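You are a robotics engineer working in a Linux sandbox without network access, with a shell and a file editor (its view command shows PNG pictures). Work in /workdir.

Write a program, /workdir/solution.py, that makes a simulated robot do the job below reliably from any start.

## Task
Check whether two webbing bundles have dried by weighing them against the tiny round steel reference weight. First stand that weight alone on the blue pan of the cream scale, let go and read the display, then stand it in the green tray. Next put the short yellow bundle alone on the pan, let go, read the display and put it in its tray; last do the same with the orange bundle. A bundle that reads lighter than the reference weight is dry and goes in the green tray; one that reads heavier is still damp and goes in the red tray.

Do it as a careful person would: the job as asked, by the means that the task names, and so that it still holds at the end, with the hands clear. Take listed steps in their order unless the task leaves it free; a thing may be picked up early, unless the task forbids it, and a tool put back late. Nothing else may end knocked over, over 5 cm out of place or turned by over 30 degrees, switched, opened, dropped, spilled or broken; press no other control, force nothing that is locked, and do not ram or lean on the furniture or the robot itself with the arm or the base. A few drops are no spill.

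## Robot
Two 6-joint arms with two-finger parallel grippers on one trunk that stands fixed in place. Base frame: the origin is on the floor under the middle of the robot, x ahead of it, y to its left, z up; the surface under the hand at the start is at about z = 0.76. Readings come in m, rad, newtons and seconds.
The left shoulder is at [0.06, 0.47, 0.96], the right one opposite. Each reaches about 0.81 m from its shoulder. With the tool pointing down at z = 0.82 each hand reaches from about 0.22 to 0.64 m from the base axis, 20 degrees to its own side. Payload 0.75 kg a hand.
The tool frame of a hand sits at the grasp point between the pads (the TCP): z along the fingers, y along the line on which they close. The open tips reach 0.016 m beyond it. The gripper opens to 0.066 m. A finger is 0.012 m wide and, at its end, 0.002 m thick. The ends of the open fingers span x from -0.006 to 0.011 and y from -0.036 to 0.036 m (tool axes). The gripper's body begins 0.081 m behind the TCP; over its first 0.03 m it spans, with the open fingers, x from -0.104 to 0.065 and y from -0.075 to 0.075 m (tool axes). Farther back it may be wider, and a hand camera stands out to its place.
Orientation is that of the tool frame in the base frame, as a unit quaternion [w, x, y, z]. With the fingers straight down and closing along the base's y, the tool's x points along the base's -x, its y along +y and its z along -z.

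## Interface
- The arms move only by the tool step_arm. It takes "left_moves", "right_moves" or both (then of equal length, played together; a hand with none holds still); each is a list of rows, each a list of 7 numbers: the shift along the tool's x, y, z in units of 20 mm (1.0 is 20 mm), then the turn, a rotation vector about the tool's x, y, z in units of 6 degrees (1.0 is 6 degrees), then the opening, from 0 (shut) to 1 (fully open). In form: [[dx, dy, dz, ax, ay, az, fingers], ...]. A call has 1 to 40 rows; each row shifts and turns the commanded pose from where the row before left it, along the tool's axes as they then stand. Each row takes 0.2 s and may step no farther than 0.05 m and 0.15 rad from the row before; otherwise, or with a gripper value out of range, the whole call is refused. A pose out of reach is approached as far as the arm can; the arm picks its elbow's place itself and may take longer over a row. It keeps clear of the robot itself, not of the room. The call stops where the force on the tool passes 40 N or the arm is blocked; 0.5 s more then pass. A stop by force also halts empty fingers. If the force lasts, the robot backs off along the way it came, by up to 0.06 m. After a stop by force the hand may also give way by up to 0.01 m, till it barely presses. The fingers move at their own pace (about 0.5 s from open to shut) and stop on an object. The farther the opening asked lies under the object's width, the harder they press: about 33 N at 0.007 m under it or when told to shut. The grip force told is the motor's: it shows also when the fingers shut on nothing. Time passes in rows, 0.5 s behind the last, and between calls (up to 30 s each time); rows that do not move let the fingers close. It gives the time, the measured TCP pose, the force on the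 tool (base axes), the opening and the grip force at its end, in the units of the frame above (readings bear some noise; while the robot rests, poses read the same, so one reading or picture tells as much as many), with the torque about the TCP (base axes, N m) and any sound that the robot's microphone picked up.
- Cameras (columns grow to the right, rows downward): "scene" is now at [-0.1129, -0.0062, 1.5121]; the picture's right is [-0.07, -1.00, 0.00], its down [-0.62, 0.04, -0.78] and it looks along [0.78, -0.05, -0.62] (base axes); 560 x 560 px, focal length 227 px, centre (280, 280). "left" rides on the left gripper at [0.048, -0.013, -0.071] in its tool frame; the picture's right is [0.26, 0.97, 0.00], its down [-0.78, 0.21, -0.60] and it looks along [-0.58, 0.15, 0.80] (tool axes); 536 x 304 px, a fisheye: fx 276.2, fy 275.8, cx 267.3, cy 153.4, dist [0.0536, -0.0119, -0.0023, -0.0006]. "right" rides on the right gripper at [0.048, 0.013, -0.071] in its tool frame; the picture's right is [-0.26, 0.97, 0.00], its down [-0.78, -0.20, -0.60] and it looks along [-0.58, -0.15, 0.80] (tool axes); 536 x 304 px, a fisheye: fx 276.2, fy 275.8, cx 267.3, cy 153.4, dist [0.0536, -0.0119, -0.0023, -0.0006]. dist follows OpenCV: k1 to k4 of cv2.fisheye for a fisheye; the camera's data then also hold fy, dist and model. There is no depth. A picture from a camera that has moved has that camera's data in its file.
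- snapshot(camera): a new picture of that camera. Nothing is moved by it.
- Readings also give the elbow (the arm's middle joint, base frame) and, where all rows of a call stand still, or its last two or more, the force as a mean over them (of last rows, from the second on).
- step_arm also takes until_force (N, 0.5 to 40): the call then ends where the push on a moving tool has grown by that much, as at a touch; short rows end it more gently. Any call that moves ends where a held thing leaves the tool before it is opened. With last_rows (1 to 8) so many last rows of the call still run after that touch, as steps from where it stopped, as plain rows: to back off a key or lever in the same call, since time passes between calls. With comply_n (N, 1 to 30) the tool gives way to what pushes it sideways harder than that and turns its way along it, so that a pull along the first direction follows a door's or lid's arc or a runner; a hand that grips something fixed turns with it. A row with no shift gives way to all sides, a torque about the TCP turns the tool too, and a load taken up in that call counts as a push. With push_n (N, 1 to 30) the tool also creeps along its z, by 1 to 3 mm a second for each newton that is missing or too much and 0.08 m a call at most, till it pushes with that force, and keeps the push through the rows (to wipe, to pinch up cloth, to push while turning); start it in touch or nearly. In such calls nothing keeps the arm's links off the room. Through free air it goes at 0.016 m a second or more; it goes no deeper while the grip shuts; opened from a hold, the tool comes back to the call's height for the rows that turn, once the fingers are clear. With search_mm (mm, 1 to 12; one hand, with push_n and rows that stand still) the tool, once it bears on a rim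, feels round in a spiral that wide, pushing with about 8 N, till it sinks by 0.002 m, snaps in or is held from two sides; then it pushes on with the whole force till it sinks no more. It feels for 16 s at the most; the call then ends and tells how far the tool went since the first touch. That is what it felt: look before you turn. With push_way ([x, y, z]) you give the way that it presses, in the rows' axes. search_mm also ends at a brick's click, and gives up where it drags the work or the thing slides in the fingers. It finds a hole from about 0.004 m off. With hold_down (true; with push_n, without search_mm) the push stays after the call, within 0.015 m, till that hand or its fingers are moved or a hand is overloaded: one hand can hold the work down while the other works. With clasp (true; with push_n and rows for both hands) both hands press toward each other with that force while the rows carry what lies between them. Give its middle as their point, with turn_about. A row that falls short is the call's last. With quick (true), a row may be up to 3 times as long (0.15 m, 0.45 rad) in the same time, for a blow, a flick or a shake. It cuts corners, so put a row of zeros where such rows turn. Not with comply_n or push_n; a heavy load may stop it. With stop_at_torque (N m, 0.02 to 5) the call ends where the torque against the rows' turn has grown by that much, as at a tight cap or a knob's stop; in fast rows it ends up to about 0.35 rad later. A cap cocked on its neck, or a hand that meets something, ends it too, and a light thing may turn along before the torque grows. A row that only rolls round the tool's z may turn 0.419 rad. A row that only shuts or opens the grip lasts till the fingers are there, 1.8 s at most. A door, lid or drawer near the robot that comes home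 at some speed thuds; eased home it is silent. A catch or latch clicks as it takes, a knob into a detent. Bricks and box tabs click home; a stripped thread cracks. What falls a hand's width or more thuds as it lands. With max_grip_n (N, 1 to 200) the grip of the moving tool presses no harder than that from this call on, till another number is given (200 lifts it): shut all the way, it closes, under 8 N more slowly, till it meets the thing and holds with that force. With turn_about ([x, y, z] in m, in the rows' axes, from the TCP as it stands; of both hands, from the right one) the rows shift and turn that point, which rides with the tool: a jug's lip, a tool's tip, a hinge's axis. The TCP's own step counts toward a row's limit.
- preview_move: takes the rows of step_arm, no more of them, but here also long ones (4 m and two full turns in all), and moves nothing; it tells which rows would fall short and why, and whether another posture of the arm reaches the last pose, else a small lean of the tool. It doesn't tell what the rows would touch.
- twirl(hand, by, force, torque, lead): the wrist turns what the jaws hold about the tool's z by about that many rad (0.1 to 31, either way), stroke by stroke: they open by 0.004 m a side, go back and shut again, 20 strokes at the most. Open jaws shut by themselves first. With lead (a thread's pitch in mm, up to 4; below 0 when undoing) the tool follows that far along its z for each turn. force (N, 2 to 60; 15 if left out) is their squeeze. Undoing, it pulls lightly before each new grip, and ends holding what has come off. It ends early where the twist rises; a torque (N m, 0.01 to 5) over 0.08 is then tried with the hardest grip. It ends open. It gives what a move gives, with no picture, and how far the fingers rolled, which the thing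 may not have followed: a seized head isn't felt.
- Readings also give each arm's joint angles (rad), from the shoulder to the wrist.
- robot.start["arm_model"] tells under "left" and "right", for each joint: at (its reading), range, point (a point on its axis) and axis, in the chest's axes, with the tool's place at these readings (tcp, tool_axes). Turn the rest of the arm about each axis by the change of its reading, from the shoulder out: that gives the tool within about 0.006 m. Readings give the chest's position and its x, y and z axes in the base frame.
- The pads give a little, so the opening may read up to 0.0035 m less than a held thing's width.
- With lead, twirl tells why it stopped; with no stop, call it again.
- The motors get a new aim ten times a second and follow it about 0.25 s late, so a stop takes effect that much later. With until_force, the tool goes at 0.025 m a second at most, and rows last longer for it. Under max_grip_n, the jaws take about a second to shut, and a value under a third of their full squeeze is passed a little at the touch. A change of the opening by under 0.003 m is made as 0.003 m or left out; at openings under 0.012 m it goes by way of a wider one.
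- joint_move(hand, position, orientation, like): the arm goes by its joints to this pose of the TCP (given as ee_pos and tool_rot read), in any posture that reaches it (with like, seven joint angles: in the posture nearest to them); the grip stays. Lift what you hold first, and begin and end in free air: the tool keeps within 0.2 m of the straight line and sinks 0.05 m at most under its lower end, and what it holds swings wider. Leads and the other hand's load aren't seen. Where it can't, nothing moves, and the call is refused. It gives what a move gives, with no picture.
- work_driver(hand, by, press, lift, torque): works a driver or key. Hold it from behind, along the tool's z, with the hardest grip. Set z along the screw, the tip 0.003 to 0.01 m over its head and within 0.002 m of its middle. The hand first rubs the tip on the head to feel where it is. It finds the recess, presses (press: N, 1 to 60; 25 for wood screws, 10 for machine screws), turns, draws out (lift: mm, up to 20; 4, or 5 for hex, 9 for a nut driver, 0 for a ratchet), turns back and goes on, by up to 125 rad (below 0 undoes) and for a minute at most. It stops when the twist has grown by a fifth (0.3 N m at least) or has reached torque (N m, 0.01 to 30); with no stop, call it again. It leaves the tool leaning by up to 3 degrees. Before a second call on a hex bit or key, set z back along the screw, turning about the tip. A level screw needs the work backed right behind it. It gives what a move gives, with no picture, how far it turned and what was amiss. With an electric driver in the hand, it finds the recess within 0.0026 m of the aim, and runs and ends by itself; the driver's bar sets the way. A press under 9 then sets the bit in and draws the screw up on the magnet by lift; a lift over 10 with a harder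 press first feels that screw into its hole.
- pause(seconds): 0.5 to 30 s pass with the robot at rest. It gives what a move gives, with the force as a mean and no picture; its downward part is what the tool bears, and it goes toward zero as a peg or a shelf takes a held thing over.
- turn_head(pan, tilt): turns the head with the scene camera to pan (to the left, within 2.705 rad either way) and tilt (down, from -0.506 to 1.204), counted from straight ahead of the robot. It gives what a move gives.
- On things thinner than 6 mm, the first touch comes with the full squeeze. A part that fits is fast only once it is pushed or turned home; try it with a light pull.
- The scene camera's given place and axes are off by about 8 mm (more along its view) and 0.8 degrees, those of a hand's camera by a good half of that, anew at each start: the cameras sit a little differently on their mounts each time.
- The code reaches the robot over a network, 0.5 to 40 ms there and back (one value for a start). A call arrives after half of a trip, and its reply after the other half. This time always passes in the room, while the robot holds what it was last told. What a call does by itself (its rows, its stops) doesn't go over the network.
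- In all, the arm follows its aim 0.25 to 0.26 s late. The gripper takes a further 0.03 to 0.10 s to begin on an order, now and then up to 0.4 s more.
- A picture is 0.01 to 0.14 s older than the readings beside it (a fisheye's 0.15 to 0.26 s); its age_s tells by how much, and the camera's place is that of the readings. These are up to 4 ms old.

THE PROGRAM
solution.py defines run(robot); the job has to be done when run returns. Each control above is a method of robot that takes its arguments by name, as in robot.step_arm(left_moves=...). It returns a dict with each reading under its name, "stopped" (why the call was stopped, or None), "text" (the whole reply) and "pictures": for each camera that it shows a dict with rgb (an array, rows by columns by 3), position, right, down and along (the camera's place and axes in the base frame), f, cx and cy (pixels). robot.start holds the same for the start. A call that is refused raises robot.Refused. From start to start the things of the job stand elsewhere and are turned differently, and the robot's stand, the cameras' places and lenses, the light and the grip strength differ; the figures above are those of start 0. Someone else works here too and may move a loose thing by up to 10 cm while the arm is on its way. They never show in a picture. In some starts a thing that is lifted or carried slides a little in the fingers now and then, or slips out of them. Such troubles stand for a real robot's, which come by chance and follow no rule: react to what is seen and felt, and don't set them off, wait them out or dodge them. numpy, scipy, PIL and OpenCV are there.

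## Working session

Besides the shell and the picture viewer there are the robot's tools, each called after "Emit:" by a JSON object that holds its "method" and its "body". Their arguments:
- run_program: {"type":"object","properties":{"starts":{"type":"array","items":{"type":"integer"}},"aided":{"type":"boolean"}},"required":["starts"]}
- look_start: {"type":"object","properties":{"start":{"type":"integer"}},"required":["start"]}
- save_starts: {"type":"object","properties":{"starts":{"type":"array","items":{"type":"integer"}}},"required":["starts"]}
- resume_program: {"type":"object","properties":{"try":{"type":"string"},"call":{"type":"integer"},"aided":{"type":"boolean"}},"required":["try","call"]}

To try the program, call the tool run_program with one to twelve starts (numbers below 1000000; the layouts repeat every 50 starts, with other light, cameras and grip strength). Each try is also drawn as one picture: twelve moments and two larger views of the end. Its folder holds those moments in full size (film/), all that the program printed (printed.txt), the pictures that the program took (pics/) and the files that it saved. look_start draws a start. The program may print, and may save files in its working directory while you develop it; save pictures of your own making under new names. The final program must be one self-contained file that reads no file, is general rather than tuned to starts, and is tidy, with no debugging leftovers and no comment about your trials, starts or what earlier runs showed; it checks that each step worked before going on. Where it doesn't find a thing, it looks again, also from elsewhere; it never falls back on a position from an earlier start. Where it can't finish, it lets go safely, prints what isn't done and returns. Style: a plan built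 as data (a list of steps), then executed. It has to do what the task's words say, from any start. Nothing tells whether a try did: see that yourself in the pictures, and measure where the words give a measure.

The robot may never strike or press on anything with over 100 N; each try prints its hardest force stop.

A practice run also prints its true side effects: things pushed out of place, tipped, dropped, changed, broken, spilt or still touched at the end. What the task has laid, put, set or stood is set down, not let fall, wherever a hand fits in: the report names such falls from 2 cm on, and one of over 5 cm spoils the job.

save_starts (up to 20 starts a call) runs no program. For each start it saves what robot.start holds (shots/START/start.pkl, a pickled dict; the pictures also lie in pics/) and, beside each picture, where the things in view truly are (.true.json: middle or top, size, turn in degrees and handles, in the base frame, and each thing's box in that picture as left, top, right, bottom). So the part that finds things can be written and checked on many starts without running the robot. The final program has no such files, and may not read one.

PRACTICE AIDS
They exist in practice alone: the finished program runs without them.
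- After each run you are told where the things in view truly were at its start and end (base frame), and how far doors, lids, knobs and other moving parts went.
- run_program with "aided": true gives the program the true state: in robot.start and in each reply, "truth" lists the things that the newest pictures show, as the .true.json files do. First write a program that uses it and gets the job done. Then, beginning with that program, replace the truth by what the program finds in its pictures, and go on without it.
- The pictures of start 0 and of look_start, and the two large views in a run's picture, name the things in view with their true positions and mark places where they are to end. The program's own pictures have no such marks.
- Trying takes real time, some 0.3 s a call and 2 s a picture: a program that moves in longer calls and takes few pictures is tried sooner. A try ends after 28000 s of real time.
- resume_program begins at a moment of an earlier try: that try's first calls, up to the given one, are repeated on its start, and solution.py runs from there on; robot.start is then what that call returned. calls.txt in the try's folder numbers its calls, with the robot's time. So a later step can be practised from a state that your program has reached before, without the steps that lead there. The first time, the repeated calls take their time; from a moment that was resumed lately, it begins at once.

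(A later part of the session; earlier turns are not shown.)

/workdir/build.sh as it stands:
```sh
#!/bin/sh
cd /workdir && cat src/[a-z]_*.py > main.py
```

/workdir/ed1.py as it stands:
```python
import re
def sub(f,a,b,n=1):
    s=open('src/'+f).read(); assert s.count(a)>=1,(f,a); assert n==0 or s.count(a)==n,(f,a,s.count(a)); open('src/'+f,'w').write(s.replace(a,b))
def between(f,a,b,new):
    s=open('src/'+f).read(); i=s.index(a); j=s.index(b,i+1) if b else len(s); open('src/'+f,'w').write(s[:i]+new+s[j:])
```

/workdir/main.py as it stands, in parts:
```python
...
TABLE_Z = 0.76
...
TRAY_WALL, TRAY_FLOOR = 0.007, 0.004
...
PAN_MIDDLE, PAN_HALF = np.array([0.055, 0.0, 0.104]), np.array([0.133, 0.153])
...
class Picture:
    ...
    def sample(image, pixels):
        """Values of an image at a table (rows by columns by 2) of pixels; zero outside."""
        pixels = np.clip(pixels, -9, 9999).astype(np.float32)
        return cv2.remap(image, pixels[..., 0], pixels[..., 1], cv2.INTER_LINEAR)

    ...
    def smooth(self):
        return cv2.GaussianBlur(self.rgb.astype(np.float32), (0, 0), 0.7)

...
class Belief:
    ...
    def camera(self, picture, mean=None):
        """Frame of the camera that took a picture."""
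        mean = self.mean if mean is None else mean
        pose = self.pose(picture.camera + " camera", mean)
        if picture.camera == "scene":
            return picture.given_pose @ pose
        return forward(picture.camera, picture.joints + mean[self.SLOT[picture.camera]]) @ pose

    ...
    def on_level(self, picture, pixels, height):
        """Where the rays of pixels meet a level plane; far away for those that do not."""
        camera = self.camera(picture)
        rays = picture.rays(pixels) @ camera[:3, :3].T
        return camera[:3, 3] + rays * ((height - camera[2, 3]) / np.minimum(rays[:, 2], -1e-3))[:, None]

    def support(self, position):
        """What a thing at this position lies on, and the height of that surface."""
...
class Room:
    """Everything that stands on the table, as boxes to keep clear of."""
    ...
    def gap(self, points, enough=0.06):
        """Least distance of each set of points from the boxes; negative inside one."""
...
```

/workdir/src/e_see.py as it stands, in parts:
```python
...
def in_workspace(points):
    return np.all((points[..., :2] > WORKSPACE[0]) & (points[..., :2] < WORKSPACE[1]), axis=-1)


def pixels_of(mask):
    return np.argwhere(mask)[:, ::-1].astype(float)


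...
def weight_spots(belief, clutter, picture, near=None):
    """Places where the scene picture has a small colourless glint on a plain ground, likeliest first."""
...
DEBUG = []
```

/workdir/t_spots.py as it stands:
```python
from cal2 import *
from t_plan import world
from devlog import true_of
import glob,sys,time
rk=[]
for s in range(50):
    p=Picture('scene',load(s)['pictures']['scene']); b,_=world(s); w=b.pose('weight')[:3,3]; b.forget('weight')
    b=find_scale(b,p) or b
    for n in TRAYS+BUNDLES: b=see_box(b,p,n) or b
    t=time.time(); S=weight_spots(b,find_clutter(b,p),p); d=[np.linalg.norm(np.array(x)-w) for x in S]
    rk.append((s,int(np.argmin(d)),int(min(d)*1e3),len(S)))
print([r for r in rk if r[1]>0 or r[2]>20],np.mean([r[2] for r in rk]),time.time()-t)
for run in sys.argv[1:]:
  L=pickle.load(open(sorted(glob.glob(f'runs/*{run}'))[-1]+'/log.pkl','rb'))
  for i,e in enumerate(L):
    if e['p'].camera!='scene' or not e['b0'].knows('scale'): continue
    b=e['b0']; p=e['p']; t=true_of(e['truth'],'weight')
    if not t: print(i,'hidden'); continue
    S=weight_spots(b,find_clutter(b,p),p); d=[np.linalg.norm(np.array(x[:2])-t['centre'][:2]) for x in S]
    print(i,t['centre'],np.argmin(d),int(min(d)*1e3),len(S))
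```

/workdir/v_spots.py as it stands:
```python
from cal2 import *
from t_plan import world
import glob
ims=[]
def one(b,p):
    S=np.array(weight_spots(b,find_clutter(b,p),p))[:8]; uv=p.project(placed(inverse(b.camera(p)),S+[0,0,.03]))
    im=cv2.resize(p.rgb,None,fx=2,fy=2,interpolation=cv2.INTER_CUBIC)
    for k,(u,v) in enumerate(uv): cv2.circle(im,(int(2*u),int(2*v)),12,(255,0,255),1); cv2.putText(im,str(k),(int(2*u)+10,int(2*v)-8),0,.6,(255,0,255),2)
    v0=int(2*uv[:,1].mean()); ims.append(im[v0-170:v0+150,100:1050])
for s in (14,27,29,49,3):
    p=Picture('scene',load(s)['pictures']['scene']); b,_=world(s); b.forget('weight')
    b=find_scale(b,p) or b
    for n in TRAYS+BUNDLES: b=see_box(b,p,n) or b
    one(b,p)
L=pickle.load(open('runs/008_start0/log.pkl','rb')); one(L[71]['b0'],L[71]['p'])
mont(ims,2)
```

View /workdir/v/m.png

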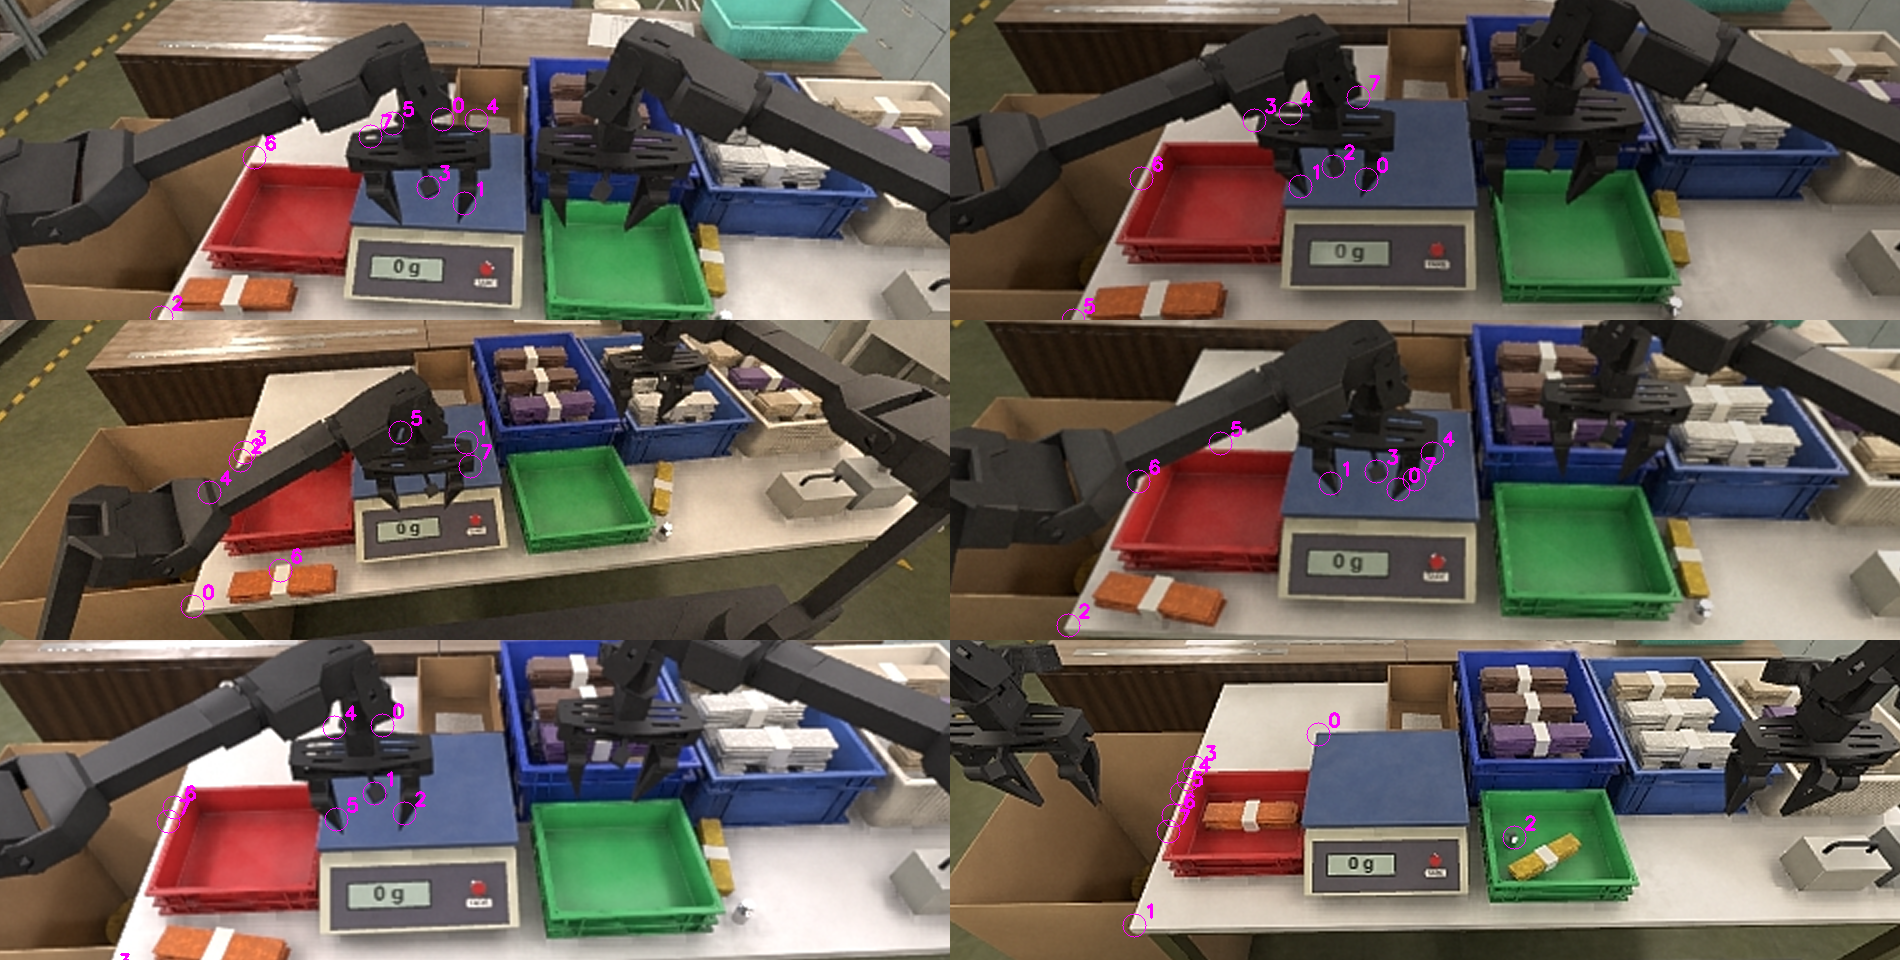

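```bash
cd /workdir && cat > e3.py <<'E'
from ed1 import *
between('e_see.py','def weight_spots','def see_weight','''def weight_spots(belief, clutter, picture, near=None):
    """Places where the scene picture has a small dark spot on the table, or a grey one on the pan or in a tray."""
    brightness, colour = picture.smooth.mean(2), np.ptp(picture.smooth, axis=2)
    room, found = Room(belief, clutter, without=("weight", "table")), []
    angles = np.linspace(0, 2 * np.pi, 16, endpoint=False)
    for rise, ground, usual in ((0.0, brightness - colour, 200), (TRAY_FLOOR, colour, 100), (PAN_MIDDLE[2], colour, 50)):
        dip = cv2.morphologyEx(ground, cv2.MORPH_BLACKHAT, np.ones((9, 9))) * (colour < 45)
        dip = cv2.GaussianBlur(dip, (0, 0), 1.2)
        peaks = pixels_of((dip == cv2.dilate(dip, np.ones((7, 7)))) & (dip > 8))
        around = np.median(picture.sample(ground, peaks[:, None] + 8 * np.c_[np.cos(angles), np.sin(angles)]), axis=1)
        scores = picture.sample(dip, peaks[None])[0] * np.clip(around / usual, 0, 1) ** 2
        for spot, score in zip(belief.on_level(picture, peaks, TABLE_Z + rise + 0.03), scores):
            if (in_workspace(spot) and belief.support(spot)[1] == TABLE_Z + rise
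                    and room.gap(np.linspace(spot, belief.camera(picture)[:3, 3], 80)) > 0):
                distance = 0 if near is None else np.linalg.norm(spot[:2] - near[:2])
                found.append((score / (1 + (distance / 0.2) ** 2), (*spot[:2], TABLE_Z + rise)))
    DEBUG.append([round(float(s)) for s, _ in sorted(found, reverse=True)[:4]])
    return [spot for _, spot in sorted(found, reverse=True)]


''')
E
python e3.py && ./build.sh && sed -i 's/min(d)\*1e3),len(S))/min(d)*1e3),DEBUG[-1])/' t_spots.py && python t_spots.py 008_start0 && python v_spots.py
```

```text
[(18, 0, 24, [76, 42, 36, 34]), (35, 1, 13, [49, 31, 23, 15]), (37, 8, 8, [23, 21, 19, 17]), (39, 1, 11, [42, 32, 14, 13]), (40, 1, 11, [29, 24, 22, 18]), (41, 0, 28, [60, 58, 29, 27]), (46, 35, 5, [50, 48, 44, 23])] 12.56 0.10186362266540527
3 [0.365, -0.493, 0.78] 0 8 [76, 21, 17, 16]
12 [0.334, -0.577, 0.78] 0 16 [78, 17, 17, 13]
71 [0.469, -0.204, 0.784] 2 13 [63, 34, 21, 17]
72 [0.469, -0.204, 0.784] 2 10 [60, 28, 19, 19]
75 [0.469, -0.204, 0.784] 4 10 [66, 39, 21, 21]
78 [0.469, -0.204, 0.784] 5 10 [64, 35, 29, 20]
79 [0.469, -0.204, 0.784] 2 11 [47, 29, 19, 17]
84 [0.469, -0.204, 0.784] 5 7 [70, 35, 21, 21]
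87 [0.469, -0.204, 0.784] 3 13 [67, 33, 23, 21]
88 [0.469, -0.204, 0.784] 2 12 [53, 30, 20, 19]
91 [0.469, -0.204, 0.784] 3 12 [66, 43, 23, 18]
```

View /workdir/v/m.png

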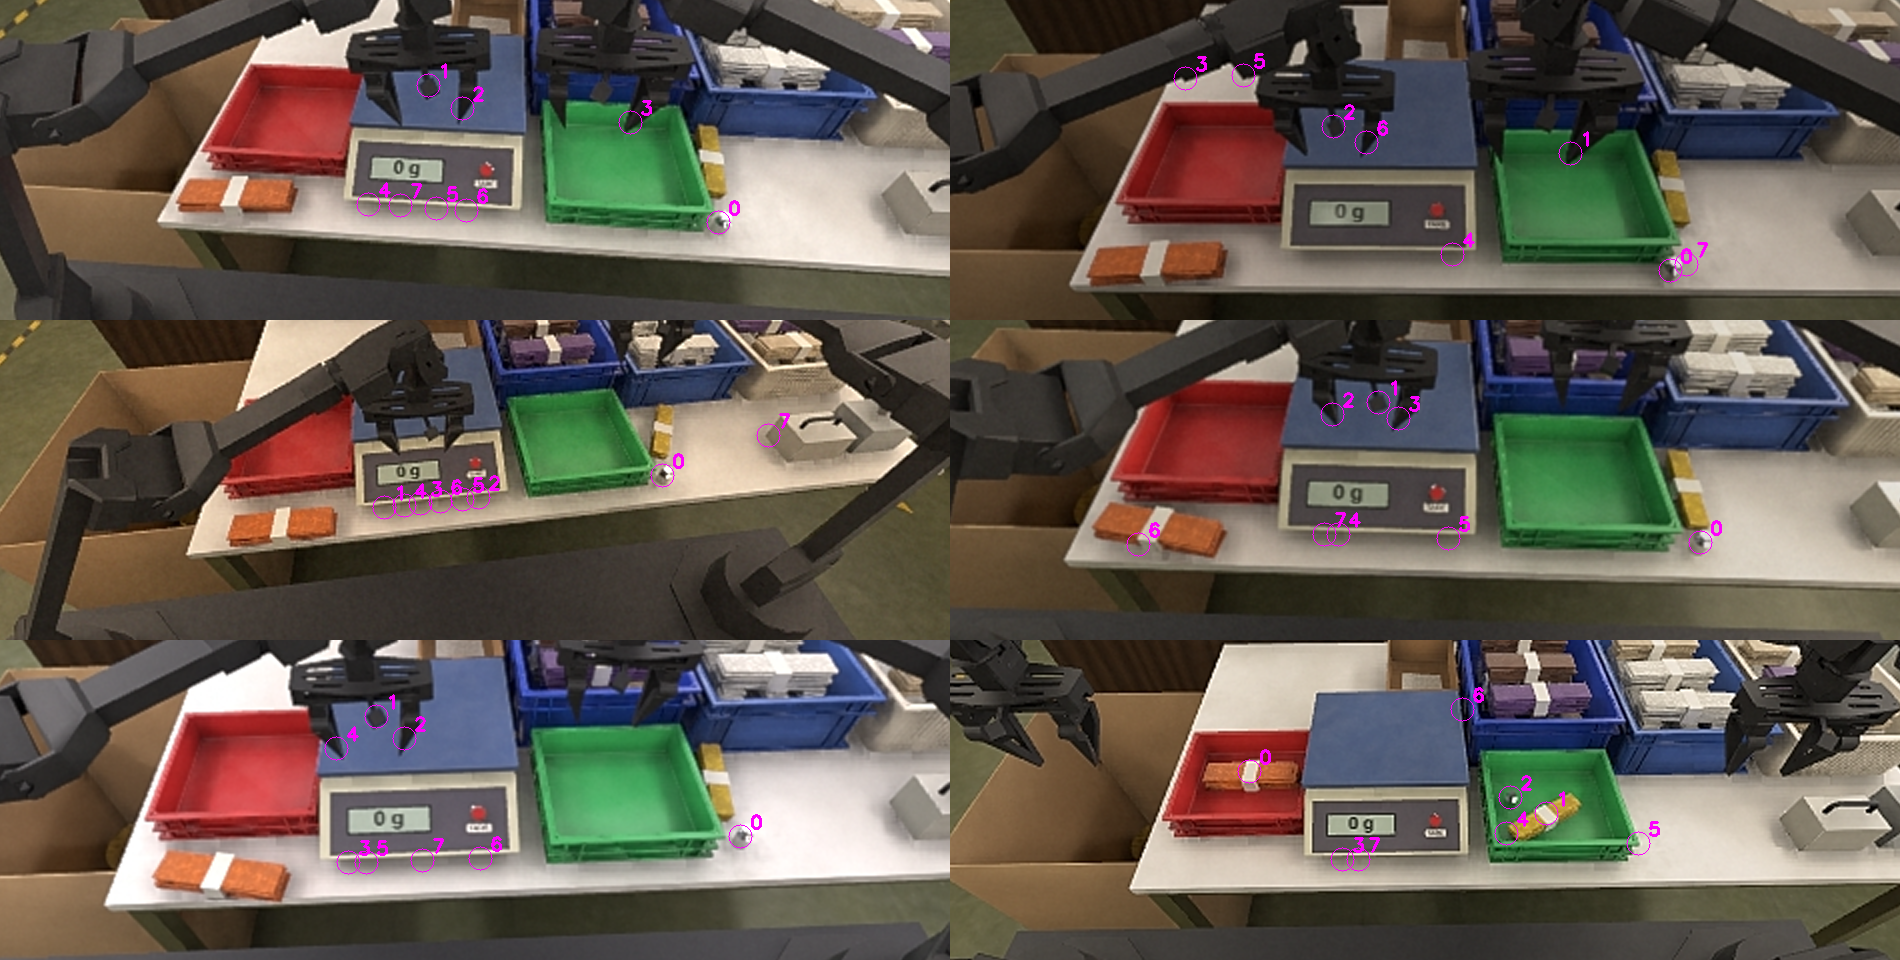

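```bash
cd /workdir && cat > e3.py <<'E'
from ed1 import *
sub('e_see.py','np.linspace(spot, belief.camera(picture)[:3, 3], 80)','np.linspace(spot - [0, 0, 0.015], belief.camera(picture)[:3, 3], 80)')
E
python e3.py && ./build.sh && python t_spots.py 008_start0 && sed -i 's/(14,27,29,49,3)/(37,46,18,41,35)/' v_spots.py && python v_spots.py
```

```text
[(18, 0, 24, [76, 42, 36, 34]), (35, 1, 13, [49, 31, 23, 15]), (37, 8, 8, [23, 21, 19, 17]), (39, 1, 11, [42, 32, 14, 13]), (40, 1, 11, [29, 24, 22, 18]), (41, 0, 28, [60, 58, 29, 27]), (46, 32, 5, [50, 48, 44, 23])] 12.56 0.09075474739074707
3 [0.365, -0.493, 0.78] 0 8 [76, 21, 17, 16]
12 [0.334, -0.577, 0.78] 0 16 [78, 17, 17, 13]
71 [0.469, -0.204, 0.784] 0 13 [21, 17, 16, 16]
72 [0.469, -0.204, 0.784] 0 10 [19, 19, 18, 15]
75 [0.469, -0.204, 0.784] 1 10 [21, 19, 19, 14]
78 [0.469, -0.204, 0.784] 3 10 [29, 20, 19, 19]
79 [0.469, -0.204, 0.784] 0 11 [19, 17, 17, 15]
84 [0.469, -0.204, 0.784] 2 7 [21, 21, 20, 18]
87 [0.469, -0.204, 0.784] 1 13 [23, 21, 20, 17]
88 [0.469, -0.204, 0.784] 0 12 [20, 19, 18, 17]
91 [0.469, -0.204, 0.784] 1 12 [23, 18, 18, 18]
```

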